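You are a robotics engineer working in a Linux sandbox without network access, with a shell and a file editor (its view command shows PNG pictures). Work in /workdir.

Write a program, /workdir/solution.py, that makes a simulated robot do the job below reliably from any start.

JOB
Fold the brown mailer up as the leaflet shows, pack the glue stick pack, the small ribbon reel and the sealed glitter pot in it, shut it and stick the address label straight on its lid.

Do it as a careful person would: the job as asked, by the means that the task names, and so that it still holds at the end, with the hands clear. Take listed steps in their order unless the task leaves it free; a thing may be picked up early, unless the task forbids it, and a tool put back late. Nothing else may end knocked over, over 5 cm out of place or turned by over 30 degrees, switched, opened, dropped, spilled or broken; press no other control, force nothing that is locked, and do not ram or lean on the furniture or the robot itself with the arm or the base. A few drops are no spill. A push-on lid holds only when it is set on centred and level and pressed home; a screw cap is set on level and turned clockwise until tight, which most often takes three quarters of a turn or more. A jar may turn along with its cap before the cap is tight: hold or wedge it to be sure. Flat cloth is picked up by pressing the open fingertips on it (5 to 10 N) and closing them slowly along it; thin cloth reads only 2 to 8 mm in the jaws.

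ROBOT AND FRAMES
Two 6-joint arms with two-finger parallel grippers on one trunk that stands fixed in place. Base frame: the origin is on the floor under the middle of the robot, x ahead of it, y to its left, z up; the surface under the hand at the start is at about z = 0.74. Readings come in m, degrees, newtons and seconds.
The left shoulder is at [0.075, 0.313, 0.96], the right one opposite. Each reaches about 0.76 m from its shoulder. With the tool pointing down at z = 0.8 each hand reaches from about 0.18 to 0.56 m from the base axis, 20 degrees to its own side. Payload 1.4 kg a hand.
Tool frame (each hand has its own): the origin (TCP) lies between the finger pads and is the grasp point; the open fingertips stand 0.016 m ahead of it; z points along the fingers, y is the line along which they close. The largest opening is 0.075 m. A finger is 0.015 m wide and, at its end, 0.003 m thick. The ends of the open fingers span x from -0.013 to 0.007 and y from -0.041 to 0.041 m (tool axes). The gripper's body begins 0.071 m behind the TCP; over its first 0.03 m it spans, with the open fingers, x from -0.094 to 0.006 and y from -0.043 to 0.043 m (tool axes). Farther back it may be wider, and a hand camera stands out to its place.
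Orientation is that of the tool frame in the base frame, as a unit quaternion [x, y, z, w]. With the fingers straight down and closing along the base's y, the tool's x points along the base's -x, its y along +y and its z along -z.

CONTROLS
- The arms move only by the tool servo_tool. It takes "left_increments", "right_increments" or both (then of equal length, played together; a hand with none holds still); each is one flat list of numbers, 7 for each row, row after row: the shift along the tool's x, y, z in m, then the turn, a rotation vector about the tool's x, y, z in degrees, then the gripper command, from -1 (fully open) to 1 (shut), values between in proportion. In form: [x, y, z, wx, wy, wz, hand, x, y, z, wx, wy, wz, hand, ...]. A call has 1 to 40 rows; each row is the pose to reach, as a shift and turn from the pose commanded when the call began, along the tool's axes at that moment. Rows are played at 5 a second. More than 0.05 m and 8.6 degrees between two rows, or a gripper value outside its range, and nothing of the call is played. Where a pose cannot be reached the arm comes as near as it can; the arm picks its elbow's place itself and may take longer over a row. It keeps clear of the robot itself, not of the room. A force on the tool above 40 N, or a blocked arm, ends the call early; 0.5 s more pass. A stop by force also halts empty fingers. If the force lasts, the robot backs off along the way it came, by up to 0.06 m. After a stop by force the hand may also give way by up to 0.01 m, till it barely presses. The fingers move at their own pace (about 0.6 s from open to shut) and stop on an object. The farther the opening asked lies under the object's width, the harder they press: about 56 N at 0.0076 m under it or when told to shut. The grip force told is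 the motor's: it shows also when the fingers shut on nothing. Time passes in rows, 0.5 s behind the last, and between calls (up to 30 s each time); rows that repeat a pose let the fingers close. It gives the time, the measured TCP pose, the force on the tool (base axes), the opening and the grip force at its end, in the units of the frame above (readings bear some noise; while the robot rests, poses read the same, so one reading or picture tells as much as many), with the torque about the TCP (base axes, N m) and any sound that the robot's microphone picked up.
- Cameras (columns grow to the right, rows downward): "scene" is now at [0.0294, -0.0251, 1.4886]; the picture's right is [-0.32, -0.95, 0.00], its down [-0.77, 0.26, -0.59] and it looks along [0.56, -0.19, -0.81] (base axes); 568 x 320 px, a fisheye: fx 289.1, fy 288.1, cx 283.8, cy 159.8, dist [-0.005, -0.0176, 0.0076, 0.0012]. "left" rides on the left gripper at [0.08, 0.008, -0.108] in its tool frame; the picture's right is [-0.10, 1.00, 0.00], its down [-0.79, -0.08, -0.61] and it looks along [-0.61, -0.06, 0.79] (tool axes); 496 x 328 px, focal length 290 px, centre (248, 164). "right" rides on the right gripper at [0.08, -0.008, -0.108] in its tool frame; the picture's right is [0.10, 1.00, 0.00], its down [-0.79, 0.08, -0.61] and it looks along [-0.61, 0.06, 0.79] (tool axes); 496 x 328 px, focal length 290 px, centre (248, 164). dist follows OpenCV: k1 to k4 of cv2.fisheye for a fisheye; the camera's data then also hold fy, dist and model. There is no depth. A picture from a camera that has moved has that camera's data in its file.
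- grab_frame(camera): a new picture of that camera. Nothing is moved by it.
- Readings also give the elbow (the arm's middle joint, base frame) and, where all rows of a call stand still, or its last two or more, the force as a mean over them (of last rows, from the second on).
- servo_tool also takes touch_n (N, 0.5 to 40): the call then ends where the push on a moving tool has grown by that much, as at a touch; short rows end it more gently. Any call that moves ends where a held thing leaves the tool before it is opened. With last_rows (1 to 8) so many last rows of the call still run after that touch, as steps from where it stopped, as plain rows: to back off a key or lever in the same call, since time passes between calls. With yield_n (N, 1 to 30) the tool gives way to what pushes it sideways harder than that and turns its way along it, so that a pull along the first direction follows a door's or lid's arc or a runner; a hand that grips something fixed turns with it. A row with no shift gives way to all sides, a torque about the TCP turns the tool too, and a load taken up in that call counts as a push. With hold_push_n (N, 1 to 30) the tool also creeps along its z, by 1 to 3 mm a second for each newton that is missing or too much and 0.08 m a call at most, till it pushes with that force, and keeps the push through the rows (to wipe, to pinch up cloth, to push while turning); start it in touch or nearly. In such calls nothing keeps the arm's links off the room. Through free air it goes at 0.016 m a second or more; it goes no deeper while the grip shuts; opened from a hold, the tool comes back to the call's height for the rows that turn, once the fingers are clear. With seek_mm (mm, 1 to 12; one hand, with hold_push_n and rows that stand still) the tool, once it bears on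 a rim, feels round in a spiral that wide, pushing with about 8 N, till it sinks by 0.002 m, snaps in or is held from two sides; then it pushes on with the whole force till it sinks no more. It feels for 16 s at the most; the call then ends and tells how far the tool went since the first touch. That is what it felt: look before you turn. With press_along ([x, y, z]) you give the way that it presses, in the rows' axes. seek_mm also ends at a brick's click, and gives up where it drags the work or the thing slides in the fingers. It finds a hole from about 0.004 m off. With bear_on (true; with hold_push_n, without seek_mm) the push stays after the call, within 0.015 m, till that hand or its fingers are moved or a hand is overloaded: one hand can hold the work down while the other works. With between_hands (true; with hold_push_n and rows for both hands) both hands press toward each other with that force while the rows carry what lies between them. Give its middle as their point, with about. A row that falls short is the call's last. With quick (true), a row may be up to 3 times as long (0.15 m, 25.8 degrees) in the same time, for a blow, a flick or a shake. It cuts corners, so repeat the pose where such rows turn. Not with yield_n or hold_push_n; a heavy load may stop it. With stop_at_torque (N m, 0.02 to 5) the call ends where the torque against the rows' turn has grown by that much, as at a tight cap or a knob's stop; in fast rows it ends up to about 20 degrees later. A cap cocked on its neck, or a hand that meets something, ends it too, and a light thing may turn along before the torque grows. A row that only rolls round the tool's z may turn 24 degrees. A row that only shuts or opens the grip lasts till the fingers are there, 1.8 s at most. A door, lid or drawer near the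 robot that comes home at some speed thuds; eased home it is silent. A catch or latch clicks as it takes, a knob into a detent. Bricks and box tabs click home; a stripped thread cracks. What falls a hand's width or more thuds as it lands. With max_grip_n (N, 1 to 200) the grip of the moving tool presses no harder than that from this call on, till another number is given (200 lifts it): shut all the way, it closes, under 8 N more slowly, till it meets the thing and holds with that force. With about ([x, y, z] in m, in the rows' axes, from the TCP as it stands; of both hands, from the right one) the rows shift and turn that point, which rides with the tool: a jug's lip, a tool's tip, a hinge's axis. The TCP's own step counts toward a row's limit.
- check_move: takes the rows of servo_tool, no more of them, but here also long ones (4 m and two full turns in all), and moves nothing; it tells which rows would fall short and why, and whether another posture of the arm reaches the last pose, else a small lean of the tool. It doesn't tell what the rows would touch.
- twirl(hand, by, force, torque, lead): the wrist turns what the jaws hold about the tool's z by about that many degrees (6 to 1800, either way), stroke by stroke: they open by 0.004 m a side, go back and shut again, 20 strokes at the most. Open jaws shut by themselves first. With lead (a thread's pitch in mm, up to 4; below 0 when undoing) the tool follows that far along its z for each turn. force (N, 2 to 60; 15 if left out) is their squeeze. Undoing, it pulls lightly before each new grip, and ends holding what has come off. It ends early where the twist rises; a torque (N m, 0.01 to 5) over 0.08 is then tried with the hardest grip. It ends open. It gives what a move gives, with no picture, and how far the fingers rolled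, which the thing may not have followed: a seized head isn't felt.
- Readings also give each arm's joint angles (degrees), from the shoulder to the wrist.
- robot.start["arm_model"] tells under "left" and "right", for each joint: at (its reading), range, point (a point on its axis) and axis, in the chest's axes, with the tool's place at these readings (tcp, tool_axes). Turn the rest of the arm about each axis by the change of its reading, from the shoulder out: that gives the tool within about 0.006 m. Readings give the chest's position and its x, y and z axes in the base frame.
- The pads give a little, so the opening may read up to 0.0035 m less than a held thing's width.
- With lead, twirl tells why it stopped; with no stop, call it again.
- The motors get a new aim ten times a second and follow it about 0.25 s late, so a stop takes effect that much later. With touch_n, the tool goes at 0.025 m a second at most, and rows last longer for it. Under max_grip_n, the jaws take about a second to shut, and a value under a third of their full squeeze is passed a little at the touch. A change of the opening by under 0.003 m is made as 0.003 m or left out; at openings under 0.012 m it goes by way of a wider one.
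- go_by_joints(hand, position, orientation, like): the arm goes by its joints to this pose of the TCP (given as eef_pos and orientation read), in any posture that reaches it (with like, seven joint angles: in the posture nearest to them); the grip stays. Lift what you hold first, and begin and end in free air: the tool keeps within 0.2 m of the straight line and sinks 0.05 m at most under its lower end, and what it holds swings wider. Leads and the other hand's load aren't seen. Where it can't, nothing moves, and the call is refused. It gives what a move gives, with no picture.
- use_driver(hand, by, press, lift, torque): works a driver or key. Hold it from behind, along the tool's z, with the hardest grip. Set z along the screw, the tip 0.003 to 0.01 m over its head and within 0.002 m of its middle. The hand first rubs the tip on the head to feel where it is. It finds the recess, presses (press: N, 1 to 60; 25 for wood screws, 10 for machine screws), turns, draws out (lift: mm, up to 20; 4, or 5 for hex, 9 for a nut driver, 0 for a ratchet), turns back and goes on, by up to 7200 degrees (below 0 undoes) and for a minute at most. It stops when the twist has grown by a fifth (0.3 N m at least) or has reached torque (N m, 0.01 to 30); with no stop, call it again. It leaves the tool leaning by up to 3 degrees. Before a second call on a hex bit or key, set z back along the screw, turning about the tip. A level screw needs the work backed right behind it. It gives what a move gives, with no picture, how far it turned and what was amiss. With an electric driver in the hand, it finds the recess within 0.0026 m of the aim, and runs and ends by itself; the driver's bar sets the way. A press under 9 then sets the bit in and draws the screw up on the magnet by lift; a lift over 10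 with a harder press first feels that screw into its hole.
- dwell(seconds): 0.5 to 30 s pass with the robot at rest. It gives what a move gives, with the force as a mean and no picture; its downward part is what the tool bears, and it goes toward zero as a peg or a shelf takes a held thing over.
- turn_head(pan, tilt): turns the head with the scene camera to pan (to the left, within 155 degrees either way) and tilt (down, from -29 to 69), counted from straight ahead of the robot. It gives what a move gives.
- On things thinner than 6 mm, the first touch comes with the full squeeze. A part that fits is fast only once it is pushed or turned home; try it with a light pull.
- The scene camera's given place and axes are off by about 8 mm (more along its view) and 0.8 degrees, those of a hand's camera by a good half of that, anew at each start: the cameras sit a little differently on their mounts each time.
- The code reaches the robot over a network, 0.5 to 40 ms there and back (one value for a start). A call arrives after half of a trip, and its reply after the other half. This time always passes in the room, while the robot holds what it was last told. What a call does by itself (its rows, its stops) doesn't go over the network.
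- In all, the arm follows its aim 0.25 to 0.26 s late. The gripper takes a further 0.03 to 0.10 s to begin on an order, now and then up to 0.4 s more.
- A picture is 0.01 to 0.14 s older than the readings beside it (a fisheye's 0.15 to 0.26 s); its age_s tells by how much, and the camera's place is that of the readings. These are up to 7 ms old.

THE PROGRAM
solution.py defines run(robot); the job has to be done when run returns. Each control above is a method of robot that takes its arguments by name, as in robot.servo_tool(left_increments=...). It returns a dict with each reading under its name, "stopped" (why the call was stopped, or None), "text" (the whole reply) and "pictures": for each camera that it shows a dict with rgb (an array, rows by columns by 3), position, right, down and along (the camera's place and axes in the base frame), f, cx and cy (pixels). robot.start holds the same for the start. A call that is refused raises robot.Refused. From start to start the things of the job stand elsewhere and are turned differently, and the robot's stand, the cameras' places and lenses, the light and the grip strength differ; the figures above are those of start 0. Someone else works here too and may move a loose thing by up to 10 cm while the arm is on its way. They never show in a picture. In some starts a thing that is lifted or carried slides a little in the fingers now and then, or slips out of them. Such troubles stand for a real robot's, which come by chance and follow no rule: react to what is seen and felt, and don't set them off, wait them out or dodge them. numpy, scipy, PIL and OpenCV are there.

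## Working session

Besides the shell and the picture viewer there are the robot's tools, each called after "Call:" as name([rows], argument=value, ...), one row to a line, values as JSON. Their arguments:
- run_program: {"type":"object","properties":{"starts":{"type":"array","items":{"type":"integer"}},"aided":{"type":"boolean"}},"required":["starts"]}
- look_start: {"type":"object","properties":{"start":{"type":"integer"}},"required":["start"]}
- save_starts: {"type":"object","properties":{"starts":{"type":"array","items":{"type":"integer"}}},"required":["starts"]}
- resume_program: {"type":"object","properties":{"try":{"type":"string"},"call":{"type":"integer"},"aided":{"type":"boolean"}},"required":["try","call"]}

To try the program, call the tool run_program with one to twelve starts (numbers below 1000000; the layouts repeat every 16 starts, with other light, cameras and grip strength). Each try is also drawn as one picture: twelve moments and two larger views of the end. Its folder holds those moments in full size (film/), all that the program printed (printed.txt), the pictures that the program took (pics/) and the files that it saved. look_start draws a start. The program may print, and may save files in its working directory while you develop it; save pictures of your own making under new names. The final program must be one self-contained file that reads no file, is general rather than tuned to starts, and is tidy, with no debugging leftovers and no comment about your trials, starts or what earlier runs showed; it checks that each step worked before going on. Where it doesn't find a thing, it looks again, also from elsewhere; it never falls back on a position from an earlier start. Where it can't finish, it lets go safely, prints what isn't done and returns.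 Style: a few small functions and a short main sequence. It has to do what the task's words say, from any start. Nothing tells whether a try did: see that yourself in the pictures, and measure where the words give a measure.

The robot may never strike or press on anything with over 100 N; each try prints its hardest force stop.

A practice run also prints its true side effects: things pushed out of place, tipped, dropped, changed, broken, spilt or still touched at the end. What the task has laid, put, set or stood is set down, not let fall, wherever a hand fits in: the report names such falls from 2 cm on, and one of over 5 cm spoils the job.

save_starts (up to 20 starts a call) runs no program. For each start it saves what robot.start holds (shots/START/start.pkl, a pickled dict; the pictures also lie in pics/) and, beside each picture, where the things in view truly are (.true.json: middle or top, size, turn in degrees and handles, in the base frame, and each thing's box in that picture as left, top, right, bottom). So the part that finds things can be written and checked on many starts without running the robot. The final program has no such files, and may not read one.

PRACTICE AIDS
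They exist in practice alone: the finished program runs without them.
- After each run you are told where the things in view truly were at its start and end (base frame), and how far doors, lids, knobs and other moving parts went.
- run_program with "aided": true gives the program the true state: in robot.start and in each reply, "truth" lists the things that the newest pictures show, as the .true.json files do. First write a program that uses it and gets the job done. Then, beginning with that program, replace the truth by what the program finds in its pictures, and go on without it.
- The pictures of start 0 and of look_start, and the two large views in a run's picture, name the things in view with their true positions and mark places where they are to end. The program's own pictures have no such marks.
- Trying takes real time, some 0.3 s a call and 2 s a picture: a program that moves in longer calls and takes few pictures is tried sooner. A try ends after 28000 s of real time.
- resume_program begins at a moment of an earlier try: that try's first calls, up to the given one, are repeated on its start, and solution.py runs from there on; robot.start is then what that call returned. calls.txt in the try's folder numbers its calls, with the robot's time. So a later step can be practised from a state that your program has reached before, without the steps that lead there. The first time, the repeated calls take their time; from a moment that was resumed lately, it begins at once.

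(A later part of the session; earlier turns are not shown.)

```bash
cd /workdir && cat src/50_rig.py src/60_shift.py
```

```text
# ---------------------------------------------------------------- moving and looking

OPEN = 0.075
FRICTION = np.array([.2, .25, .25, .2, .3, .2])  # degrees by which each joint trails its command
FLEX = 0.00025                                   # metres per newton by which the links bend, unseen by the readings
Way = namedtuple('Way', 'tip R opening force step', defaults=(0., np.zeros(3), 0.04))
Load = namedtuple('Load', 'taken angle')         # the way in which a held thing was taken, and the tool's lean or swing in it


def raised(way, height):
    return Way(way.tip + height * Z, way.R, way.opening)


def backed(way, distance):
    return Way(way.tip - distance * way.R[:, 2], way.R, way.opening)


def touching(point, R, toward=-Z, force=0 * Z, step=0.015):
    """The way that puts the shut fingers' foremost corner, toward a direction, on this point."""
    x, y, _ = np.tanh(R.T @ toward / 0.1)
    return Way(point - R @ [0.0075 * x - 0.0025, 0.003 * y, 0], R, 0., force, step)


def leg(hand, start, end, count):
    """Poses from one set of joint angles to another, with the fingertips on a straight line if that is in reach."""
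    poses = [forward(hand, q)[:2] for q in np.linspace(start, end, count + 1)]
    straight = [(tip, R) for tip, (_, R) in zip(np.linspace(poses[0][0], poses[-1][0], count + 1), poses)]
    return straight if all(joints(hand, *pose)[1] > 1 for pose in straight[1:-1]) else poses


def too_far(poses, step):
    return any(np.linalg.norm(b[0] - a[0]) > step or np.linalg.norm(spin_between(a[1], b[1])) > 8 for a, b in zip(poses, poses[1:]))


class Rig:
    """The robot, moved in true coordinates, and what its pictures have told."""

    def __init__(self, robot):
        self.robot, self.reply, self.known, self.clicks, self.head = robot, robot.start, Estimate(), 0, (0, 0)
        self.lag = {hand: np.zeros(6) for hand in SIDE}
        self.aim = {hand: joints(hand, *self.read(hand))[0] for hand in SIDE}
        self.last = {hand: Way(*self.read(hand), OPEN) for hand in SIDE}
        self.opening, self.load, self.room = {hand: OPEN for hand in SIDE}, {}, None

    def read(self, hand):
        R = Rotation.from_quat(self.reply[f'{hand}_orientation']).as_matrix()
        return np.array(self.reply[f'{hand}_eef_pos']) + TIP * R[:, 2], R

    def pose(self, hand):
        return as_it_is(hand, self.known.state[ARM[hand]], *self.read(hand))[:2]

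    def width(self, hand):
        return self.reply[f'{hand}_grip_width']

    def command(self, hand, way):
        """The joint angles for a way, and the degrees left to the joints or the millimetres left to the body."""
        q, margin = command_for(hand, self.known.state[ARM[hand]], way.tip + FLEX * way.force, way.R, way.force)
        return q, min(margin, 1000 * gap_to_body(hand, *forward(hand, q)[:2], way.opening) - 6)

    def adapted(self, hand, way):
        """The way with the tool turned a little, if it has to be, till it is in reach."""
        for _ in range(9):
            if self.command(hand, way)[1] > 1:
                return way
            way = max((way._replace(R=spin(2 * axis) @ way.R) for axis in DIRECTIONS), key=lambda way: self.command(hand, way)[1])
        raise Trouble('a pose is out of reach')

    def reaches(self, hand, ways, margin=3):
        return all(self.command(hand, way)[1] > margin for way in ways)

    def ease(self, hand, ways):
        return min(20, *(self.command(hand, way)[1] for way in ways))

    def settle(self, *hands):
        """Take the commanded pose from the readings, of hands that rest in free air."""
        for hand in hands:
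            self.aim[hand] = joints(hand, *self.read(hand))[0] + self.lag[hand]

    def plan(self, paths):
        """The rows that take the hands through these ways, and the row at which each way ends."""
        rows, ends = {hand: [(*forward(hand, self.aim[hand])[:2], None)] for hand in paths}, []
        for ways in zip(*paths.values()):
            legs = {}
            for hand, way in zip(paths, ways):
                q = self.command(hand, way)[0]
                self.lag[hand] = np.clip(q - self.aim[hand] + 2 * self.lag[hand], -FRICTION, FRICTION)
                legs[hand], self.aim[hand] = (self.aim[hand], q + self.lag[hand]), q + self.lag[hand]
            count = 1
            while any(too_far(leg(hand, *legs[hand], count), way.step) for hand, way in zip(paths, ways)):
                count += 1
            for hand, way in zip(paths, ways):
                rows[hand] += [(*pose, way.opening) for pose in leg(hand, *legs[hand], count)[1:]]
            ends.append(count + sum(ends[-1:]))
        return rows, ends

    def move(self, paths, tries=4):
        """Take one hand or both through equally many ways, and go on after a harmless stop."""
        if not tries:
            raise Trouble('a move was stopped again and again')
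        paths = {hand: [self.adapted(hand, way) for way in ways] for hand, ways in paths.items()}
        rows, ends = self.plan(paths)
        self.last.update({hand: ways[-1] for hand, ways in paths.items()})
        for first in range(0, ends[-1], 40):
            row = self.play({hand: rows[hand][first:first + 41] for hand in paths})
            if row:
                return self.move({hand: ways[np.searchsorted(ends[:-1], first + row):] for hand, ways in paths.items()}, tries - 1)

    def play(self, rows, **options):
        """Tells the row of a harmless stop: card that gave way between the jaws, or a jolt on the hand that holds still."""
        increments, before = {}, dict(self.opening)
        for hand, ((tip0, R0, _), *rest) in rows.items():
            increments[f'{hand}_increments'] = [
                float(value) for tip, R, opening in rest for value in
                (*(R0.T @ (tip - TIP * R[:, 2] - tip0) + TIP * Z), *spin_between(R0, R), 1 - 2 * opening / OPEN)]
        try:
            self.reply = self.robot.servo_tool(**increments, **options)
        except self.robot.Refused as refusal:
            self.settle(*rows)
            raise Trouble(f'a move was refused: {refusal}')
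        self.clicks += 'click' in self.reply['text']
        self.opening.update({hand: poses[-1][2] for hand, poses in rows.items()})
        why = self.reply['stopped'] or 'out of reach' * ('out of reach' in self.reply['text'])
        if not why:
            return None
        self.lag = {hand: np.zeros(6) for hand in SIDE}
        self.settle(*SIDE)
        stop = re.search(r'row (\d+) \((left|right) hand', why)
        if not stop or stop[2] in rows and not ('left the tool' in why and before[stop[2]] + self.width(stop[2]) > 0.001):
            raise Trouble(f'a move ended early: {why}')
        for hand in SIDE.keys() - rows.keys():
            if self.last[hand].force[2] < -5:
                self.move({hand: [self.last[hand]]})
        return int(stop[1])

    def arrive(self, paths):
        """A move that ends in free air."""
        self.move(paths)
        self.settle(*paths)

    def grip(self, hand, opening, **options):
        """Open or shut the jaws where they are. Tells how far they stay apart."""
        for _ in range(3):
            if not self.play({hand: [(*forward(hand, self.aim[hand])[:2], opening)] * 2}, **options):
                break
        return self.width(hand)

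    def wait(self, seconds):
        self.reply = self.robot.dwell(seconds=seconds)

    def turn_head(self, pan, tilt):
        if np.abs(np.subtract(self.head, (pan, tilt))).max() > 1:
            self.reply, self.head = self.robot.turn_head(pan=float(pan), tilt=float(tilt)), (pan, tilt)
            self.wait(0.5)

    def view(self, camera):
        self.reply = {**self.reply, **self.robot.grab_frame(camera=camera)}
        return make_view(camera, self.reply['pictures'][camera], {hand: self.read(hand) for hand in SIDE},
                         {hand: self.width(hand) for hand in SIDE})

    def look(self, camera):
        return self.known.take_in(self.view(camera))

    def glance(self, hand):
        """Check a hand's place against the mailer from close by."""
        self.known.doubt(POSE, (0.002, 0.002, 1))
        self.look(hand)

    def spot(self, camera, thing, near, reach):
        return sight(self.known.state, self.view(camera), thing, np.asarray(near), reach)

    def spot_label(self, camera, near, yaw, tilt=0):
        return sight_label(self.known.state, self.view(camera), near, yaw, tilt)

    def mailer(self, hand='right'):
        return Place(self.known.pose, -SIDE[hand])


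class Place:
    """The mailer's axes on the table; with u mirrored, the left hand can do as the right one does."""

    def __init__(self, pose, mirror=1):
        self.origin, self.axes = np.array([*pose[:2], TABLE]), spin(pose[2] * Z) * [mirror, 1, 1]
        self.u, self.v = self.axes.T[:2]

    def at(self, u, v, w=0.):
        return self.origin + self.axes @ [u, v, w]

    def tool(self, lean_u, lean_v, camera):
        """A tool that leans toward +u and +v, with its camera toward a bearing counted from u."""
        return frame(-self.axes @ np.r_[np.tan(np.radians([lean_u, lean_v])), 1], self.axes @ [cosd(camera), sind(camera), 0])


def between(x, xs, rows):
    """Rows of numbers, given at the places xs, interpolated at x."""
    return np.array([np.interp(x, xs, column) for column in np.transpose(rows)])


def leaning(heading, lean, tilt=0):
    """A tool that leans toward its camera, which points to this heading, and is tilted about that direction."""
    return spin(heading * Z) @ spin(tilt * X) @ Place([0, 0, 0]).tool(lean, 0, 0)


def from_shoulder(hand, point, lean, sideways=0, roll=0):
    """A tool at this point that leans toward its shoulder and sideways; at no roll its camera is on the shoulder's side."""
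    back = shoulder(hand) - point
    return Place([0, 0, np.degrees(np.arctan2(back[1], back[0]))]).tool(lean, sideways * SIDE[hand], roll * SIDE[hand])


def come_down(rig, ways, height=0.09):
    """Bring hands to just above these ways."""
    rig.arrive({hand: [raised(way, height), raised(way, 0.012)] for hand, way in ways.items()})


def press(rig, hand, way, newtons):
    pressing = way._replace(force=-newtons * Z, step=0.012)
    rig.move({hand: [way._replace(step=0.004), pressing]})
    return pressing


def step_through(rig, hand, ways):
    """Go through these ways one by one, so that the fingers keep up."""
    for way in ways:
        rig.move({hand: [way]})


def let_go(rig, ways, height=0.09):
    rig.arrive({hand: [way._replace(force=0 * Z, step=0.02), raised(way, height)] for hand, way in ways.items()})


def park(rig, *hands, wide=False):
    """Lift these hands and take them to their own sides, where their cameras see the mailer, or far out of the way."""
    paths = {}
    for hand in hands:
        if wide:
            spot = np.array([0.22, 0.52 * SIDE[hand], 0.95])
            R = from_shoulder(hand, spot, 0, 0, 45)
        else:
            spot = np.array([0.27, np.clip(rig.known.pose[1], -0.1, 0.03) + 0.23 * SIDE[hand], 0.99])
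            R = leaning(125 * SIDE[hand], 35)
        tip, now = rig.pose(hand)
        lifted, parked = Way(tip + max(0, 0.87 - tip[2]) * Z, now, rig.opening[hand]), Way(spot, R, rig.opening[hand])
        paths[hand] = [lifted if rig.reaches(hand, [lifted]) else parked, parked, parked._replace(opening=0.)]
    rig.arrive(paths)


def retreat(rig, *hands):
    """Let go of any card, and draw the hands back along their fingers; one that holds the mailer down goes last."""
    for hand in sorted(hands, key=lambda hand: -rig.last[hand].force[2]):
        if rig.width(hand) > 0.001 and hand not in rig.load:
            rig.grip(hand, min(OPEN, max(rig.width(hand), 0.01) + 0.02), max_grip_n=200)
        here = Way(*rig.pose(hand), rig.opening[hand], step=0.02)
        if here.tip[2] < 0.94:
            away = [way for way in (backed(here, 0.08), raised(here, 0.06), backed(here, 0.03)) if rig.reaches(hand, [way], 1)]
            rig.arrive({hand: [here] + away[:1]})


def find_mailer(rig, yaws):
    """Search the table for the mailer, turned to one of these yaws."""
    for pan, tilt in (0, 62), (-12, 58), (12, 58):
        rig.turn_head(pan, tilt)
        view = rig.view('scene')
        for _ in range(2):
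            rig.known.reset(POSE, search_pose(rig.known.state, view, yaws)[POSE], (0.008, 0.008, 3))
        if rig.known.take_in(view):
            return view
    raise Trouble('the mailer is not to be seen')


def locate(rig):
    """Fit the mailer anew in the scene camera's picture; search for it if it has been moved."""
    rig.turn_head(0, 62)
    rig.known.doubt(POSE, (0.006, 0.006, 3))
    if not rig.look('scene'):
        park(rig, *SIDE, wide=True)
        find_mailer(rig, rig.known.pose[2] + np.arange(-60, 61, 5))
    return rig.mailer()


def survey(rig, creases):
    """Measure these creases and the mailer's pose with all three cameras; search for it if it has been moved."""
    park(rig, *SIDE)
    rig.turn_head(0, 62)
    views, known = [rig.view(camera) for camera in ('scene', *SIDE)], rig.known
    state, covariance = known.state.copy(), known.covariance.copy()
    for span in 0, 20, 90:
        if span:
            known.reset(POSE, search_pose(state, views[0], state[POSE][2] + np.arange(-span, span + 1, 5))[POSE], (0.005, 0.005, 2))
        known.doubt(POSE, (0.006, 0.006, 3))
        known.measure(views, creases)
        if sum(known.take_in(view) for view in views) > 1:
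            return
        known.state, known.covariance = state.copy(), covariance.copy()
    park(rig, *SIDE, wide=True)
    find_mailer(rig, range(0, 360, 5))


def viewing_way(rig, hand, target, lean, sideways, roll):
    """A way from which the hand's camera sees the target, drawn toward the shoulder till it is in reach."""
    for nearer in np.arange(0, 0.3, 0.02):
        point = target + nearer * unit((shoulder(hand) - target) * [1, 1, 0])
        R = from_shoulder(hand, point, lean, sideways, roll)
        ray = R @ unit(np.array([-0.35, 0, 1]))
        way = Way(point + 0.1 * Z - 0.06 * ray * [1, 1, 0] / max(0.5, -ray[2]), R, OPEN)
        if rig.reaches(hand, [way], 8):
            return way
    raise Trouble('the mailer is out of reach')


def calibrate(rig, hand):
    """Learn the arm's errors from pictures of the flat blank in several postures."""
    views = []
    for posture in (10, 0, 0), (30, 0, 95), (20, 30, 60), (20, -25, -60), (35, 0, -95):
        rig.arrive({hand: [viewing_way(rig, hand, rig.mailer().at(0, 0.04), *posture)]})
        views.append(rig.view(hand))
        if not rig.known.take_in(views[-1]):
            park(rig, hand)
            locate(rig)
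    rig.known.take_in_fingertips(views)
    park(rig, hand)


# ---------------------------------------------------------------- sliding the blank about

class Room:
    """Where the table is free, from a picture of it with the flat blank."""
    CELL, CORNER = 0.004, np.array([0.1, -0.6])

    def __init__(self, state, view):
        cells = np.stack(np.meshgrid(np.arange(190), np.arange(300), indexing='ij'), -1) * self.CELL + self.CORNER
        table, camera, mailer = np.dstack([cells, np.full(cells.shape[:2], TABLE)]), true_camera(state, view)[0], Place(state[POSE])
        pixels = project(view.picture, camera, table)
        light = np.log(np.nan_to_num(sample(view.light, pixels)) + 10)
        tint = np.nan_to_num(sample(view.brown / (view.light + 10), pixels))
        hidden = cv2.dilate(np.uint8(panel_at((table - mailer.origin) @ mailer.axes) >= 0), np.ones((7, 7))) > 0
        hidden |= behind_arms(state, view, camera[0], table.reshape(-1, 3)).reshape(hidden.shape)
        middle = ~hidden & (np.linalg.norm(cells - [0.45, -0.05], axis=2) < 0.25)
        plain = (np.abs(tint - np.median(tint[middle])) < 0.1) & (np.abs(light - np.median(light[middle])) < 0.5)
        plain &= np.hypot(*np.gradient(cv2.GaussianBlur(light, (0, 0), 0.7))) < 0.05
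        on_table = (plain & ~hidden)[:, 75:225].sum(1) > 0.4 * (~hidden)[:, 75:225].sum(1)
        first = min(60, np.convolve(on_table, np.ones(6), 'valid').argmax())
        taken = ~plain & ~hidden
        taken[:first + 4] = False
        taken = cv2.morphologyEx(np.uint8(taken), cv2.MORPH_OPEN, np.ones((2, 2)))
        self.edge = self.CORNER[0] + first * self.CELL
        self.distance = (cv2.distanceTransform(1 - taken, cv2.DIST_L2, 5) - cv2.distanceTransform(taken, cv2.DIST_L2, 5)) * self.CELL

    def clearance(self, points):
        cell = np.int32(np.clip((points[..., :2] - self.CORNER) / self.CELL + 0.5, 0, np.array(self.distance.shape) - 1))
        return self.distance[cell[..., 0], cell[..., 1]]

    def gap(self, balls):
        """How far these balls stay from what stands about: the label's feeder on the right, low things on the left."""
        above = balls[:, 2] - TABLE - np.where(balls[:, 1] < 0, 0.078, 0.04)
        return (np.hypot(np.maximum(0, self.clearance(balls)), np.maximum(0, above)) - balls[:, 3]).min()

    def place_for(self, outline, wish, nearest):
        """The pose like the one wished, and no nearer than an x, at which these points (u, v) are clear of other things."""
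        places = np.array([(x, y) for x in np.arange(max(nearest, self.edge + 0.07), 0.45, 0.005) for y in np.arange(-0.16, 0.08, 0.005)])
        lack = np.maximum(0, 0.02 - self.clearance(places[:, None] + outline @ spin(wish[2] * Z)[:2, :2].T))
        return np.r_[places[np.argmin(np.linalg.norm(places - wish[:2], axis=1) + 20 * lack.mean(1) + 5 * lack.max(1))], wish[2]]


OUTER = np.flatnonzero(np.all([panel_at(RIM_POINT + 0.02 * RIM_OUT @ spin(a * Z)) < 0 for a in (-50, 0, 50)], axis=0))
CENTRE = np.r_[np.argwhere(PANEL_MAP >= 0).mean(0)[::-1] / 1000 - 0.3, 0]
DRAG_RADIUS = 0.115  # the mean distance of the blank's friction from its centre


def followed(poses, changes):
    """Poses, or points, after changes that are given in the poses' own axes."""
    shift = (changes[..., 0] + 1j * changes[..., 1]) * np.exp(1j * np.radians(poses[..., 2]))
    return poses + np.stack(np.broadcast_arrays(shift.real, shift.imag, changes[..., 2]), -1)


def strokes():
    """Pushes on the rim of the flat blank: the changes of its pose and the fingertip's path, in its axes at the outset."""
    changes, paths = [], []
    for k in OUTER[::3]:
        for push in -RIM_OUT[k] @ np.array([spin(a * Z) for a in (-10, 0, 10)]):
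            lever = np.cross(RIM_POINT[k] - CENTRE, push)[2] + 1e-6
            pole = CENTRE + np.cross(Z, push) * DRAG_RADIUS ** 2 / lever
            reach = np.linalg.norm(RIM_POINT[k] - pole) * np.sign(lever)
            for length in (length for length in (0.025, 0.05, 0.08, 0.12, 0.17, 0.23) if length < 0.09 + abs(lever)):
                changes.append(followed(pole + np.outer(np.linspace(0, np.degrees(length / reach), 7), Z), -pole))
                point = RIM_POINT[k] * [1, 1, 0]
                paths.append(np.vstack([point + 0.014 * RIM_OUT[k], followed(changes[-1], point + 0.004 * RIM_OUT[k])]))
    return np.array(changes), np.array(paths)


def misses(poses, goal):
    """How far poses are from the goal, with a degree of yaw counted as 1.5 mm."""
    return np.hypot(np.linalg.norm((followed(poses, CENTRE) - followed(goal, CENTRE))[..., :2], axis=-1), 0.0015 * wrap(poses[..., 2] - goal[2]))


def lean_for(hand, tips):
    """How far a tool has to lean to reach these points of the table."""
    return np.interp(np.linalg.norm(tips[..., :2] - shoulder(hand)[:2], axis=-1), (0.43, 0.6, 0.62), (0, 40, 90))


def stroke_costs(room, pose, changes, paths):
    """What speaks against each stroke: other things in the way, the table's edge, and a leaning finger that would dig in."""
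    rims, tips = followed(followed(pose, changes[:, ::2, None]), RIM_POINT[OUTER[::3]] * [1, 1, 0]), followed(pose, paths)[..., :2]
    clear = np.minimum(room.clearance(rims), rims[..., 0] - STAND[0]).min(2)
    pushes, awkward = unit(np.gradient(tips, axis=1)), []
    for hand in SIDE:
        lean = lean_for(hand, tips).max(1)
        awkward.append((lean > 40) | (sind(lean) * (pushes * unit(tips - shoulder(hand)[:2])).sum(2).max(1) > 0.3))
    barred = np.all(awkward, axis=0) | (room.clearance(tips).min(1) < 0.035) | (tips[..., 0].min(1) < max(room.edge + 0.02, 0.25))
    return barred + 10 * np.maximum(0, np.minimum(0.01, clear[:, 0]) - clear.min(1))


def stroke_ways(rig, pose, path):
    """A hand and its ways along this path round the blank; None if neither can follow it."""
    tips = followed(pose, path) * [1, 1, 0] + TABLE * Z
    for hand in sorted(SIDE, key=lambda hand: lean_for(hand, tips).max()):
        for roll in 90, -90:
            ways = [touching(tip, from_shoulder(hand, tip, min(40, lean_for(hand, tips).max()), 0, roll), force=1.8 * push - 1.5 * Z, step=0.006)
                    for tip, push in zip(tips, unit(np.gradient(tips, axis=0)))]
            if (all(way.R[:, 2] @ (way.force * [1, 1, 0]) < 0.6 and rig.room.gap(hand_balls(*way[:3])[2:]) > 0.008 for way in ways)
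                    and rig.reaches(hand, [raised(ways[0], 0.03), ways[0], ways[4], ways[-1], raised(ways[-1], 0.03)])):
                return hand, ways


def best_stroke(rig, goal, changes, paths):
    """Search for a few strokes that bring the blank near the goal. Tells the first one's hand and ways, and the pose after it."""
    pose, spent, first, queue, visited, plans = rig.known.pose, 0., None, [], [], []
    while len(plans) < 60 and not (plans and misses(pose, goal) < 0.012):
        visited.append(pose)
        ends, costs = followed(pose, changes[:, -1]), spent + 0.005 + stroke_costs(rig.room, pose, changes, paths)
        queue += [(rank, k, costs[k], ends[k], pose, first) for k, rank in enumerate(costs + misses(ends, goal)) if rank < 1]
        queue.sort(key=lambda entry: -entry[0])
        stroke = None
        while queue and not stroke:
            rank, k, spent, pose, start, first = queue.pop()
            stroke = misses(np.array(visited), pose).min() > 0.014 and stroke_ways(rig, start, paths[k])
        if not stroke:
            break
        first = first or (*stroke, pose)
        plans.append((rank + misses(pose, goal), first))
    if not plans:
        raise Trouble('the blank is out of reach')
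    return min(plans, key=lambda plan: plan[0])[1]


def turn_flat_blank(rig, goal):
    """Push the blank by its rim till it lies near the goal."""
    pushes = strokes()
    for count in range(12):
        if misses(rig.known.pose, goal) < 0.018 + 0.002 * count:
            return
        hand, ways, end = best_stroke(rig, goal, *pushes)
        come_down(rig, {hand: ways[0]})
        rig.move({hand: [raised(ways[0], -0.003)._replace(step=0.004)]})
        floor = (rig.pose(hand)[0] - ways[0].tip) * Z
        rig.known.reset(POSE, end, (0.01, 0.01, 5))
        rig.move({hand: [way._replace(tip=way.tip + floor) for way in ways]})
        let_go(rig, {hand: ways[-1]}, 0.06)
        park(rig, hand)
        locate(rig)
    raise Trouble('the blank could not be turned')
```

```bash
cd /workdir && cat src/70_fold.py src/75_sides.py
```

```text
# ---------------------------------------------------------------- bending creases

class Hinge:
    """A point of a crease, with the directions of its panel when flat and when folded square."""

    def __init__(self, rig, crease, at=0., angles=None):
        panel, known = PANELS[crease], rig.known
        R, t, _ = fold(known.pose, [(angles or {}).get(name, known.angle(name)) for name in CREASES])
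        R, t = R[NAMES.index(panel.parent)], t[NAMES.index(panel.parent)]
        self.point = R @ (panel.crease + at * np.abs(np.cross(panel.way, Z))) + t
        self.flat, self.square = R @ panel.way, R @ Z
        self.crease, self.length = crease, np.ptp(panel.outline @ np.cross(panel.way, Z))

    def along(self, angle):
        return cosd(angle) * self.flat + sind(angle) * self.square

    def push(self, angle, radius, R, effort=1., gap=0., opening=0.):
        """The way in which a fingertip holds the panel at this angle from its outer side; of open fingers, the rear one."""
        normal = self.along(angle + 90)
        force = effort * CREASE_STIFFNESS * self.length * (0.45 * angle + 5.5) / radius * normal
        way = touching(self.point + radius * self.along(angle) - (HALF_CARD + gap) * normal, R, normal, force)
        return way._replace(tip=way.tip - (opening / 2 + 0.003 * (opening > 0)) * self.outer(R), opening=opening)

    def outer(self, R):
        return R[:, 1] * np.sign(R[:, 1] @ self.flat)


CREASE_STIFFNESS = 0.0367  # N m per degree of spring-back and metre of crease
LEANING = 76               # the back wall rests at this angle till the side walls are rolled
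KEPT = 0.6                 # the part of a bend that stays after it has been held


def bear(rig, hand, way, direction):
    """Push on along a direction till the soft arm has truly come to this way."""
    extra = 0.
    for _ in range(3):
        lack = (way.tip + FLEX * way.force - rig.pose(hand)[0]) @ direction
        if abs(lack) < 0.0015:
            break
        extra = np.clip(extra + 1.2 * lack, -0.025, 0.025)
        rig.move({hand: [way._replace(tip=way.tip + extra * direction)]})


def edge_way(hinge, angle, height=0., radius=0.156, force=0 * Z, step=0.012):
    """The way that puts the outer finger's pad at the front edge of the blank, as that turns about the back crease."""
    R = frame(-Z - np.tan(np.radians(6)) * hinge.flat, np.cross(Z, hinge.flat))
    return Way(hinge.point + radius * hinge.along(angle) + (height - HALF_CARD) * Z - 0.015 * hinge.outer(R), R, 0.03, force, step)


def lift_edge(rig, hinge, newtons, top=60):
    """Press a pad against the edge and lead it up by friction; hold it there and let it spring back. Tells whether it came along."""
    way = lambda *args, **options: edge_way(hinge, *args, **options)
    rig.arrive({'left': [way(0, 0.09, 0.168, step=0.04), way(0, 0.012, 0.168, step=0.04)]})
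    rig.move({'left': [way(0, -0.005, 0.168, step=0.004)]})
    floor = (rig.pose('left')[0] - way(0).tip)[2]
    held = lambda angle, lift, part=1: way(angle, floor, force=part * (lift * hinge.along(angle + 90) - newtons * hinge.along(angle)))
    ways = [way(0, floor, 0.168), way(0, floor - 0.001, 0.152, step=0.004), held(0, -1)]
    rig.move({'left': ways + [held(angle, 0.27 * newtons * min(1, angle / 20)) for angle in range(10, top + 1, 10)]})
    lifted = np.linalg.norm(rig.pose('left')[0] - way(0, floor, 0).tip) > 0.142
    if lifted:
        rig.wait(6)
    ways, off = [held(top * part, 2, easing) for part, easing in ((0.87, 0.7), (0.73, 0.4), (KEPT, 0))], way(KEPT * top, 0, 0.171)
    rig.arrive({'left': (ways if lifted else []) + [off, raised(off, 0.03)]})
    return lifted


def start_back_wall(rig):
    """Hold the back wall down and lift the blank's front edge, which leaves the base standing off the table."""
    mailer, hinge = rig.mailer(), Hinge(rig, 'back', 0.03)
    hinge.flat = -hinge.flat
    hold = touching(mailer.at(0.03, 0.085, 0.003), mailer.tool(0, 30, 0))
    come_down(rig, {'right': hold})
    for newtons in 8, 8, 9, 7.5:
        try:
            press(rig, 'right', hold, 18)
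            if rig.known.angle('back') > 18 or lift_edge(rig, hinge, newtons):
                break
        except Trouble:
            retreat(rig, 'left')
    let_go(rig, {'right': hold})
    rig.known.expect('back', 27, 8)


def bend(rig, hand, hinge, way, start, top, seconds=10):
    """Lead a panel along these ways to the top angle, hold it there, and let it spring back."""
    rig.move({hand: [way(angle, effort=min(1, (angle - start + 5) / 25)) for angle in np.linspace(start, top, 12)]})
    bear(rig, hand, way(top), hinge.along(top + 90))
    rig.wait(seconds)
    ways = [way(top - (1 - KEPT) * top * part, effort=1 - part) for part in np.linspace(0.2, 1, 5)]
    ways.append(way(KEPT * top, effort=0, gap=0.015))
    rig.arrive({hand: [*ways, backed(ways[-1], 0.07)]})
    rig.known.expect(hinge.crease, KEPT * top, 6)


def bend_back_wall(rig, top=147):
    """Hold the base and push the back wall over from behind."""
    hold = touching(rig.mailer().at(0, -0.035, 0.003), rig.mailer().tool(0, -52, 0))
    come_down(rig, {'left': hold}, 0.12)
    press(rig, 'left', hold, 13)
    mailer, hinge, now = locate(rig), Hinge(rig, 'back'), rig.known.angle('back')

    def way(angle, effort=1., gap=0.):
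        radius = np.interp(angle, (45, 70, 90, 110, 135), (0.18, 0.115, 0.09, 0.07, 0.056))
        R = mailer.tool(0, np.interp(angle, (38, 58, 112), (40, 62, 10)), 0)
        push = hinge.push(angle, radius, R, effort * np.interp(angle, (138, 148), (1, 1.7)), gap)
        return push._replace(force=push.force - np.interp(angle, (130, 145), (0.35, 0.1)) * np.linalg.norm(push.force) * hinge.along(angle))

    first = way(now, effort=0, gap=0.023)
    rig.arrive({'right': [backed(first, 0.12), backed(first, 0.04), first]})
    bend(rig, 'right', hinge, way, now, top)
    rig.arrive({'left': [hold._replace(step=0.02), backed(hold, 0.06)]})
    rig.known.expect('lid', 0, 4)
    for hand in SIDE:
        rig.known.expect(f'{hand} back ear', -25, 4)


def start_front_wall(rig):
    """Put a finger under the front wall while the base stands off the table, press the base down and lift the wall a little."""
    mailer, hinge = rig.mailer(), Hinge(rig, 'front', 0.03)
    hold = touching(mailer.at(0.03, 0.01, 0.003), mailer.tool(0, 25, 0))
    under, lifting = (hinge.push(angle, 0.036, mailer.tool(0, -46, 0), effort) for angle, effort in ((32, 0), (40, 0.9)))
    rig.arrive({'left': [backed(under, 0.12), backed(under, 0.06), under], 'right': [raised(hold, h) for h in (0.09, 0.05, 0.03)]})
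    press(rig, 'right', hold, 18)
    rig.move({'left': [lifting]})
    bear(rig, 'left', lifting, hinge.along(130))
    rig.wait(1)
    rig.arrive({'left': [under, backed(under, 0.07)]})
    let_go(rig, {'right': hold})
    rig.known.expect('front', 23, 6)


def carry(rig, goal):
    """Take the mailer by its standing flap and slide it to the goal."""
    start, back = rig.known.pose, rig.known.angle('back')
    places = [Place(pose) for pose in np.linspace(start, [*goal[:2], start[2] + wrap(goal[2] - start[2])], 7)]
    ways = [Way(place.at(0, 0.0515 + 0.177 * cosd(back), 0.177), place.tool(38, 0, 0), step=0.015) for place in places]
    first, last = ways[0]._replace(opening=OPEN), ways[-1]._replace(opening=0.04)
    rig.arrive({'right': [backed(first, 0.05), first]})
    if rig.grip('right', 0) < 0.001:
        raise Trouble('the flap was missed')
    rig.move({'right': [way._replace(tip=way.tip + 0.004 * Z) for way in ways] + ways[-1:]})
    rig.grip('right', last.opening)
    rig.arrive({'right': [backed(last, 0.05)]})
    rig.known.reset(POSE, goal, (0.006, 0.006, 4))
    park(rig, 'right')


def nudge(rig, hand, hinge, radius, R, end):
    """Push a wall to an angle at which the friction of its crease will keep it."""
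    start = rig.known.angle(hinge.crease)
    sense = np.sign(end - start)

    def way(angle, gap=0., moment=0.):
        normal = sense * hinge.along(angle + 90)
        return touching(hinge.point + radius * hinge.along(angle) - (HALF_CARD + gap) * normal, R, normal, moment / radius * normal)

    first, last = way(start, 0.024), way(end, 0, 0.12)
    rig.arrive({hand: [backed(first, 0.06), first]})
    rig.move({hand: [way(start), last]})
    rig.arrive({hand: [first, backed(first, 0.06)]})
    rig.known.expect(hinge.crease, end, 3)


def lean_lid(rig):
    hold = hold_base(rig, 'left', 12)
    nudge(rig, 'right', Hinge(rig, 'back', 0.05), 0.13, rig.mailer().tool(42, -30, 0), LEANING)
    let_go(rig, {'left': hold})


def bend_front_wall(rig, top=146):
    """Hold the base and push the front wall over with the pad of an open hand."""
    mailer, hinge, now = rig.mailer(), Hinge(rig, 'front', 0.065), rig.known.angle('front')
    hold = touching(mailer.at(0.082, 0.022, 0.003), mailer.tool(32, -3, 179))

    def way(angle, **options):
        push = hinge.push(angle, 0.042, mailer.tool(-32, -28, 180), opening=np.interp(angle, (40, 110), (0.05, 0.02)), **options)
        return push._replace(tip=push.tip + 0.011 * (hinge.along(angle) - hinge.along(max(angle, 62))))

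    first = way(now, effort=0)
    first = first._replace(tip=first.tip + 0.012 * hinge.flat)
    entry = [hold._replace(tip=hold.tip + mailer.axes @ shift) for shift in ((0.04, -0.02, 0.11), (0.008, -0.012, 0.045), (0, 0, 0.012))]
    rig.arrive({'right': entry, 'left': [raised(first, h) for h in (0.1, 0.05, 0.02)]})
    press(rig, 'right', hold, 20)
    rig.move({'left': [first._replace(step=0.004)]})
    bend(rig, 'left', hinge, way, now, top)
    rig.arrive({'right': [hold._replace(step=0.02), *entry[1::-1]]})
    for hand in SIDE:
        rig.known.expect(f'{hand} front ear', -17, 4)


def hold_base(rig, hand, newtons=18):
    """Press the middle of the base down, from the hand's own side."""
    mailer = rig.mailer(hand)
    hold = touching(mailer.at(0.02, 0.005, 0.003), mailer.tool(35, -20, -10))
    come_down(rig, {hand: hold})
    return press(rig, hand, hold, newtons)


def bend_ear(rig, hand, wall, top=148):
    """Push an ear round its crease, low down so that its wall isn't bent back."""
    mailer, ear = rig.mailer(hand), f'{hand} {wall} ear'
    hinge, now = Hinge(rig, ear, 0.061 if wall == 'back' else -0.061), rig.known.angle(ear)
    tools = ((35, 0, 260), (30, -33, 207)) if wall == 'back' else ((16, -20, 220), (31, 4, 210))

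    def way(angle, effort=1., gap=0.):
        push = hinge.push(angle, 0.036, mailer.tool(*between(angle, (-25, 140), tools)), 0.65 * effort, gap)
        return push._replace(force=push.force - effort * (angle > 90) * Z)

    first = way(now, effort=0, gap=0.016)
    rig.arrive({hand: [backed(first, 0.1), backed(first, 0.04), first]})
    bend(rig, hand, hinge, way, now, top)


def square_walls(rig):
    """Push the back and front walls upright against their ears, with the base held."""
    mailer = rig.mailer()
    beside = Way(mailer.at(0.17, 0.02, 0.16), mailer.tool(40, 0, 0))
    rig.arrive({'right': [beside]})
    nudge(rig, 'right', Hinge(rig, 'back', 0.108), 0.112, beside.R, 97)
    rig.arrive({'right': [beside]})
    nudge(rig, 'right', Hinge(rig, 'front', 0.068), 0.044, mailer.tool(30, -14, 0), 96)
    for wall in 'front', 'back':
        rig.known.expect(wall, 89, 2)


# ---------------------------------------------------------------- rolling the side walls

def jaws(mailer, inner, outer, push=(0, 0), v=-11, forward=29):
    """The way that puts the two fingertips at these places (u, w, in mm) and pushes with this force (u, w)."""
    (u, w), (du, dw) = np.add(inner, outer) / 2000, np.subtract(outer, inner)
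    return Way(mailer.at(u, v / 1000, w), mailer.tool(np.degrees(np.arctan2(-dw, du)), -forward, 270), np.hypot(du, dw) / 1000,
               push[0] * mailer.u + push[1] * Z, 0.01)


def start_side(rig, hand):
    """Hold a side wall down and tip the mailer toward it by the front wall, which leaves the side standing off the table."""
    mailer, lifter, hinge = rig.mailer(hand), OTHER[hand], Hinge(rig, f'{hand} outer')
    hold = touching(mailer.at(0.13, -0.025, 0.003), mailer.tool(25, -32, 270))
    turns = [spin(angle * np.cross(Z, mailer.u)) for angle in np.linspace(0, 40, 6)]
    for lean in 40, 47:
        tip, R = mailer.at(-0.045, -0.0515, 0.033), mailer.tool(-lean, 0, 180)
        ways = [Way(hinge.point + turn @ (tip - hinge.point), turn @ R, step=0.015) for turn in turns]
        if rig.reaches(lifter, ways):
            break
    beside = ways[0]._replace(opening=0.035)
    rig.arrive({hand: [raised(hold, 0.09), raised(hold, 0.012)], lifter: [raised(beside, 0.07), beside]})
    press(rig, hand, hold, 15)
    if rig.grip(lifter, 0) < 0.001:
        raise Trouble('the front wall was missed')
    rig.move({lifter: [way._replace(force=Z) for way in ways]})
    rig.wait(10)
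    rig.move({lifter: ways[:2:-1]})
    let_go(rig, {hand: hold})
    rig.move({lifter: ways[2::-1]})
    rig.grip(lifter, beside.opening)
    let_go(rig, {lifter: beside}, 0.07)
    rig.known.expect(hinge.crease, 23, 5)


def raise_side(rig, hand):
    """Put a pad under the edge of the side wall and lift it nearly upright."""
    over = lambda mailer: Way(mailer.at(0.176, -0.02, 0.012), mailer.tool(8, -20, 270), 0.06)
    rig.arrive({hand: [raised(over(rig.mailer(hand)), 0.09)]})
    rig.glance(hand)
    mailer, hinge = rig.mailer(hand), Hinge(rig, f'{hand} outer', -0.02)

    def way(angle, lean, opening, newtons=1.5):
        R, normal = mailer.tool(lean, -20, 270), hinge.along(angle + 90)
        pad = hinge.point + 0.092 * hinge.along(angle) - (HALF_CARD + 0.0165 * np.tan(np.radians(max(0, 90 - lean - angle)))) * normal
        return Way(pad - opening / 2 * hinge.outer(R), R, opening, newtons * normal, 0.012)

    rig.arrive({hand: [raised(over(mailer), 0.012)]})
    rig.move({hand: [way(22, 22, 0.06, 0), way(30, 32, 0.055), way(45, 35, 0.045), way(60, 25, 0.035), way(78, 5, 0.03), way(60, 25, 0.03, 0.5)]})


def crease_top(rig, hand):
    """Take the inner wall up to the outer one between the jaws, and bend the stiff crease there alone."""
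    mailer, hinge = rig.mailer(hand), Hinge(rig, f'{hand} outer', -0.024)

    def way(outer, top, depth, opening=0., newtons=0.):
        tip = hinge.point + 0.053 * hinge.along(outer) + depth * hinge.along(outer + top)
        return Way(tip, mailer.tool(90 - outer - top, -20, 270), opening, newtons * hinge.along(outer + 90), 0.01)

    rig.move({hand: [way(42, 4, 0.03, 0.03), way(42, 2, 0.0025, 0.03)]})
    if rig.grip(hand, 0) < 0.001:
        raise Trouble('the side wall was missed')
    for outer, top, n in (34, 20, -1.5), (24, 45, -2.5), (14, 78, -2.5):
        rig.move({hand: [way(outer, top, 0.003, 0, n)]})
    rig.move({hand: [way(40, 42, 0.003)]})
    rig.grip(hand, 0.025)
    rig.arrive({hand: [way(40, 42, 0.07, 0.025)]})
    rig.known.expect(f'{hand} outer', 40, 5)
    rig.known.expect(f'{hand} top', 42, 3)


def roll_side(rig, hand):
    """Lead the inner wall over the ears and down, till its foot is between the jaws."""
    mailer = rig.mailer(hand)
    way = lambda *args: jaws(mailer, *args)
    first = way((186, 48), (195, 44))
    rig.arrive({hand: [raised(first, 0.065), first]})
    rig.move({hand: [way((160, 57), (170, 52)), way((135, 74), (153, 66)), way((108, 80), (135, 66), (-1, -0.5)), way((84, 68), (132, 32), (-1, -2))]})
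    for step in (way((68, 70), (107, 36), (-2, -2)), way((54, 68), (91, 38), (-3, -2)), way((49, 52), (91, 30), (-1, -4)),
                 way((49, 30), (91, 22), (0, -3.5)), way((49, 14), (91, 14), (0, -2))):
        rig.move({hand: [step]})
        if (rig.pose(hand)[0] - step.tip) @ mailer.u > 0.02:
            raise Trouble('the side wall jammed')


def seat_tab(rig, hand):
    """Pinch the inner wall's foot to the outer wall, then draw it down so that its tab enters the slot. Tells where the wall stands."""
    mailer, clicks = rig.mailer(hand), rig.clicks
    way = lambda *args: jaws(mailer, *args)
    for push in (6, -7), (7, -9), (5, -11):
        shut, drawn = way((81, 15), (91, 15))._replace(opening=0.), way((81, 13), (97, 13), push)
        step_through(rig, hand, [way((60, 14), (91, 14)), shut])
        wall = (rig.pose(hand)[0] - mailer.origin) @ mailer.u - 0.001
        step_through(rig, hand, [drawn._replace(opening=0.), drawn, way((77, 11), (93, 11))])
        if rig.clicks > clicks:
            break
    last = way((72, 11), (98, 11))
    rig.grip(hand, last.opening)
    rig.arrive({hand: [backed(last, 0.075)]})
    return wall


def click_tab(rig, hand, wall):
    mailer = rig.mailer(hand)
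    top = touching(mailer.at(wall - 0.001, -0.005, 0.058), mailer.tool(0, -29, 270))
    rig.arrive({hand: [raised(top, 0.025), raised(top, 0.012)]})
    press(rig, hand, top, 9)
    let_go(rig, {hand: top}, 0.04)
```

```bash
cd /workdir && cat src/80_lid.py src/85_pack.py
```

```text
# ---------------------------------------------------------------- the lid

def hold_middle(rig, hand):
    """Press the base down between the folded wings."""
    mailer = rig.mailer(hand)
    hold = touching(mailer.at(0.003, 0.012, 0.003), mailer.tool(25, -25, 0))
    rig.arrive({hand: [backed(hold, 0.16), backed(hold, 0.07), raised(hold, 0.012)]})
    return press(rig, hand, hold, 18)


def trace(rig, hand, ways):
    """Go through these ways, each time making up for what the soft arm fell short of the one before."""
    extra = 0 * Z
    for way in ways:
        rig.move({hand: [way._replace(tip=way.tip + extra)]})
        extra = np.clip(extra + 0.7 * (way.tip + FLEX * way.force - rig.pose(hand)[0]), -0.02, 0.02)


def bend_wing(rig, hand):
    """Push a wing round with one finger, while the lid leans forward under the push, and pinch it flat against the lid."""
    mailer, wing = rig.mailer(hand), f'{hand} wing'

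    def way(angle, opening, effort=0., gap=0.):
        effort *= np.clip((angle - rig.known.angle(wing)) / 25, 0, 1)
        lean, radius = between(angle, (45, 70, 95, 145), ((11, 0.035), (6, 0.031), (0, 0.029), (0, 0.035)))
        push = Hinge(rig, wing, 0.153, {'lid': rig.known.angle('lid') + lean * min(1, effort)}).push(angle, radius, R, effort, gap)
        return push._replace(tip=push.tip + opening / 2 * R[:, 1] * np.sign(R[:, 1] @ mailer.v), opening=opening, step=0.015)

    for turn in 0, 5, 10:
        R = mailer.tool(45, -0.7 * turn, 180 + 1.4 * turn)
        if rig.reaches(hand, [way(0, 0.05), way(170, 0.)], 6):
            break
    rig.arrive({hand: [backed(way(0, 0.05, gap=0.016), 0.09)]})
    rig.glance(hand)
    rig.arrive({hand: [way(0, 0.05, gap=0.016)]})
    trace(rig, hand, [way(angle, 0.05, effort) for angle, effort in ((15, 1.8), (30, 1.4), (43, 1.2), (56, 1), (70, 0.9), (85, 0.8), (100, 0.7))])
    step_through(rig, hand, [way(120, 0.04, 0.4), way(145, 0.028), way(165, 0.014), way(168, 0.)])
    last = way(85, 0.05, gap=0.012)
    step_through(rig, hand, [way(145, 0.03), way(115, 0.045), last])
    rig.arrive({hand: [backed(last, 0.08)]})
    rig.known.expect(wing, 90, 3)


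def hold_wall(rig, hand, newtons):
    """Press on the top of a side wall, clear of the lid."""
    aim = lambda mailer: touching(mailer.at(0.086, -0.02, 0.056), mailer.tool(32, -10, 270))
    rig.arrive({hand: [backed(aim(rig.mailer(hand)), 0.1), backed(aim(rig.mailer(hand)), 0.05)]})
    rig.glance(hand)
    hold = aim(rig.mailer(hand))
    rig.arrive({hand: [raised(hold, 0.012)]})
    rig.move({hand: [hold._replace(step=0.004), raised(hold, -0.004)._replace(step=0.004), hold._replace(force=-newtons * Z, step=0.012)]})
    if rig.pose(hand)[0][2] < hold.tip[2] - 0.02:
        raise Trouble('the finger slid off the side wall')
    return hold._replace(force=-newtons * Z, step=0.012)


def tilted(mailer, forward):
    """A tool that closes along v and leans to its own side, turned forward about the lid's crease."""
    return spin(forward * np.cross(mailer.v, Z)) @ mailer.tool(34, 0, 0)


def bend_flap(rig, hand):
    """Take the tuck flap between the jaws and turn it forward, while the lid leans back to make room for the arm."""
    def way(lid, flap, effort=0., opening=0.):
        hinge = Hinge(rig, 'flap', 0, {'lid': lid})
        return Way(hinge.point + 0.012 * hinge.along(flap), tilted(rig.mailer(hand), lid + flap), opening, -4 * effort * hinge.square, 0.015)

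    first, last = way(0, 0, opening=0.04), way(-40, 57, opening=0.03)
    rig.arrive({hand: [backed(first, 0.06), first]})
    if rig.grip(hand, 0) < 0.001:
        raise Trouble('the flap was missed')
    rig.move({hand: [way(0, 20, 0.7), way(-15, 60, 1), way(-42, 85, 1), way(-70, 100, 1)]})
    rig.wait(10)
    rig.move({hand: [way(-55, 80, 0.5), last._replace(opening=0.)]})
    rig.grip(hand, last.opening)
    rig.arrive({hand: [backed(last, 0.08)]})
    rig.known.expect('lid', -36, 5)
    rig.known.expect('flap', 57, 6)


def astride(rig, lid, flap, closing=0., inward=0., gap=0.):
    """The way that puts one fingertip on the flap and the other on the lid, or level behind it, and turns the lid with a force."""
    hinge = Hinge(rig, 'flap', -0.04, {'lid': lid})
    front = hinge.point + 0.034 * hinge.along(flap) - (HALF_CARD + gap) * hinge.along(flap + 90)
    across = hinge.point - 0.025 * hinge.flat - HALF_CARD * hinge.square - front
    across[2] = max(0, across[2])
    R = tilted(rig.mailer(), max(np.degrees(np.arcsin(unit(across)[2])), 5 - 0.6 * lid))
    return Way(front + across / 2 - 0.004 * R[:, 2], R, np.linalg.norm(across), closing * hinge.square - inward * hinge.flat, 0.015)


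def tuck_flap(rig):
    """Lower the lid by its flap, pinch the corner between them, and carry it down till the flap is inside the front wall."""
    way = lambda *args: astride(rig, *args)
    lid, flap = rig.known.angle('lid'), rig.known.angle('flap')
    first = way(lid, flap, 0, 0, 0.012)
    first = first._replace(tip=first.tip + 0.015 * rig.mailer().v, opening=0.03)
    rig.arrive({'right': [backed(first, 0.07), first]})
    lowering = [((lid - 12) / 2, flap + 3, 0.4, 0.2), (-12, 63, 0.5, 0.3), (8, 72, 0.5, 1), (22, 85, 0.5, 1.7), (24, 105, 0, 2.5),
                (27, 122, 0.5, 2.5), (40, 123, 1.5, 2.5), (52, 123, 1.5, 2.5), (62, 123, 1.5, 2.5)]
    trace(rig, 'right', [way(*stage) for stage in lowering if stage[0] > lid or stage[1] > 100])
    step_through(rig, 'right', [way(67, 123, 2.5, 2.5), on_lid(rig, 68, 40, 0.033, 4), on_lid(rig, 69, 20, 0.035, 5), on_lid(rig, 72, 8, 0.05, 6)])


def on_lid(rig, lid, forward, opening, newtons):
    """The way in which the rear fingertip presses the lid down at this angle."""
    hinge, R = Hinge(rig, 'flap', -0.04, {'lid': lid}), tilted(rig.mailer(), forward)
    across = R[:, 1] * np.sign(R[:, 1] @ rig.mailer().v)
    return Way(hinge.point - 0.023 * hinge.flat - HALF_CARD * hinge.square - opening / 2 * across - 0.004 * R[:, 2], R, opening, -newtons * Z, 0.012)


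def press_lid(rig):
    last = on_lid(rig, 90, 8, 0.05, 13)
    step_through(rig, 'right', [on_lid(rig, 82, 8, 0.05, 8), last])
    rig.wait(10)
    let_go(rig, {'right': last}, 0.06)
    rig.known.expect('lid', 91, 3)
    rig.known.expect('flap', 90, 3)


# ---------------------------------------------------------------- packing

BEDS = {PACK.name: (0.0, 0.029), REEL.name: (-0.024, -0.001), POT.name: (0.037, -0.003)}


def search(rig, thing, near, reach):
    """Look for a thing with the scene camera, turned this way and that."""
    for pan, tilt in (0, 62), (25 * np.sign(near[1]), 60), (45 * np.sign(near[1]), 50):
        rig.turn_head(pan, tilt)
        seen = rig.spot('scene', thing, near, reach)
        if seen:
            return seen
    raise Trouble(f'the {thing.name} is not to be seen')


def hovering(thing, way):
    """The way from which the hand's camera sees a thing, clear of the fingers, that is to be taken in this way."""
    return Way(way.tip + way.R @ [0.8 * thing.corners.max() - 0.03, 0, -0.1], way.R, OPEN)


def grasp_of(rig, thing, seen):
    """The way to take an item, with the lowest corner of the fingers just over the table, and the lean of the tool in it."""
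    home, opening = np.degrees(np.arctan2(*(shoulder('left') - seen.centre)[1::-1])), min(OPEN, np.ptp(thing.corners[:, 0]) + 0.03)
    if thing is PACK:
        tools = [(seen.yaw + turn, lean, tilt, abs(lean - 15) / 3 + abs(tilt) / 2) for turn in (-90, 90) for lean in (0, 15, 30) for tilt in (-15, 0, 15)]
    else:
        tools = [(home + turn, lean, 0, abs(lean - 22) / 2 + abs(turn) / 15) for turn in range(-100, 101, 20) for lean in (12, 22, 32)]
    choices = []
    for heading, lean, tilt, cost in tools:
        R = leaning(heading, lean, tilt)
        tip = np.r_[seen.centre[:2] + (0.007 * R[:, 2] + 0.004 * R[:, 0])[:2], TABLE + 0.002 + np.abs(R[2, :2]) @ [0.006, opening / 2]]
        way = Way(tip, R, opening, step=0.012)
        over = hovering(thing, way)
        cost += 200 * max(0, STAND[0] + 0.02 - (over.tip + R @ [0.08, 0, -0.124])[0]) + np.linalg.norm(spin_between(rig.pose('left')[1], R)) / 50
        choices.append((rig.ease('left', [way, over]) - cost, way, lean))
    return max(choices, key=lambda choice: choice[0])[1:]


def watch(rig, thing, seen):
    """Look at an item with the left camera till two pictures show it in the same place."""
    height = seen.centre[2]
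    for _ in range(4):
        rig.arrive({'left': [hovering(thing, grasp_of(rig, thing, seen)[0])]})
        before, seen = seen, rig.spot('left', thing, [*seen.centre[:2], height], 0.14)
        if not seen:
            raise Trouble(f'the {thing.name} is no longer there')
        if np.linalg.norm((seen.centre - before.centre)[:2]) < 0.006 and (thing is not PACK or abs(sind(seen.yaw - before.yaw)) < 0.15):
            break
    return seen


def pick(rig, thing, seen):
    """Take an item with the left hand."""
    way, lean = grasp_of(rig, thing, watch(rig, thing, seen))
    rig.move({'left': [backed(way, 0.05)._replace(step=0.03), raised(way, 0.016)._replace(step=0.012), way._replace(step=0.004)]})
    floor = rig.pose('left')[0][2] - way.tip[2]
    if floor > 0.019:
        raise Trouble(f'a finger landed on the {thing.name}')
    way = way._replace(tip=way.tip + (max(0, floor) + 0.001) * Z)
    rig.move({'left': [way]})
    if not (0.04 if thing is REEL else 0.012) < rig.grip('left', 0, max_grip_n=20) < np.ptp(thing.corners[:, 0]) + 0.009:
        rig.grip('left', way.opening)
        raise Trouble(f'the {thing.name} was missed')
    rig.load['left'] = Load(way, lean)
    rig.arrive({'left': [Way(way.tip + 0.02 * Z, way.R, step=0.015), Way(way.tip + 0.075 * Z, way.R)]})


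def lay_in(rig, thing):
    """Bring the held item in over the front wall, feel for the floor clear of those that lie there, and set it down in its place."""
    mailer, (u, v), lean = rig.mailer(), BEDS[thing.name], rig.load['left'].angle
    R = leaning(rig.known.pose[2] + 180, lean, -18) if thing is PACK else leaning(rig.known.pose[2] + 270, lean)
    way = lambda u, v, w, step, opening=0.: Way(mailer.at(u, v, w), R, opening, step=step)
    rig.arrive({'left': [way(u / 2, -0.08, 0.085, 0.03), way(u / 2, -0.002, 0.082, 0.02), way(u / 2, -0.002, 0.048, 0.012)]})
    if rig.width('left') < 0.01:
        raise Trouble(f'the {thing.name} slipped out')
    for short in 0.014, 0.022:
        rig.move({'left': [way(u, v - short, 0.044, 0.012), way(u, v - short, 0.026, 0.012), way(u, v - short, 0.005, 0.005)]})
        floor = rig.pose('left')[0][2] - TABLE
        if floor < 0.023:
            break
    rig.move({'left': [way(u, v - short, floor + 0.007, 0.005), way(u, v, floor + 0.007, 0.005), way(u, v, floor - 0.002, 0.005)]})
    opening = rig.width('left') + 0.008
    rig.grip('left', opening, max_grip_n=200)
    rig.load.clear()
    rig.arrive({'left': [way(u, v - 0.003, 0.034, 0.012, opening), way(u / 2, -0.01, 0.07, 0.02, opening), way(u / 2, -0.08, 0.09, 0.04, opening)]})
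```

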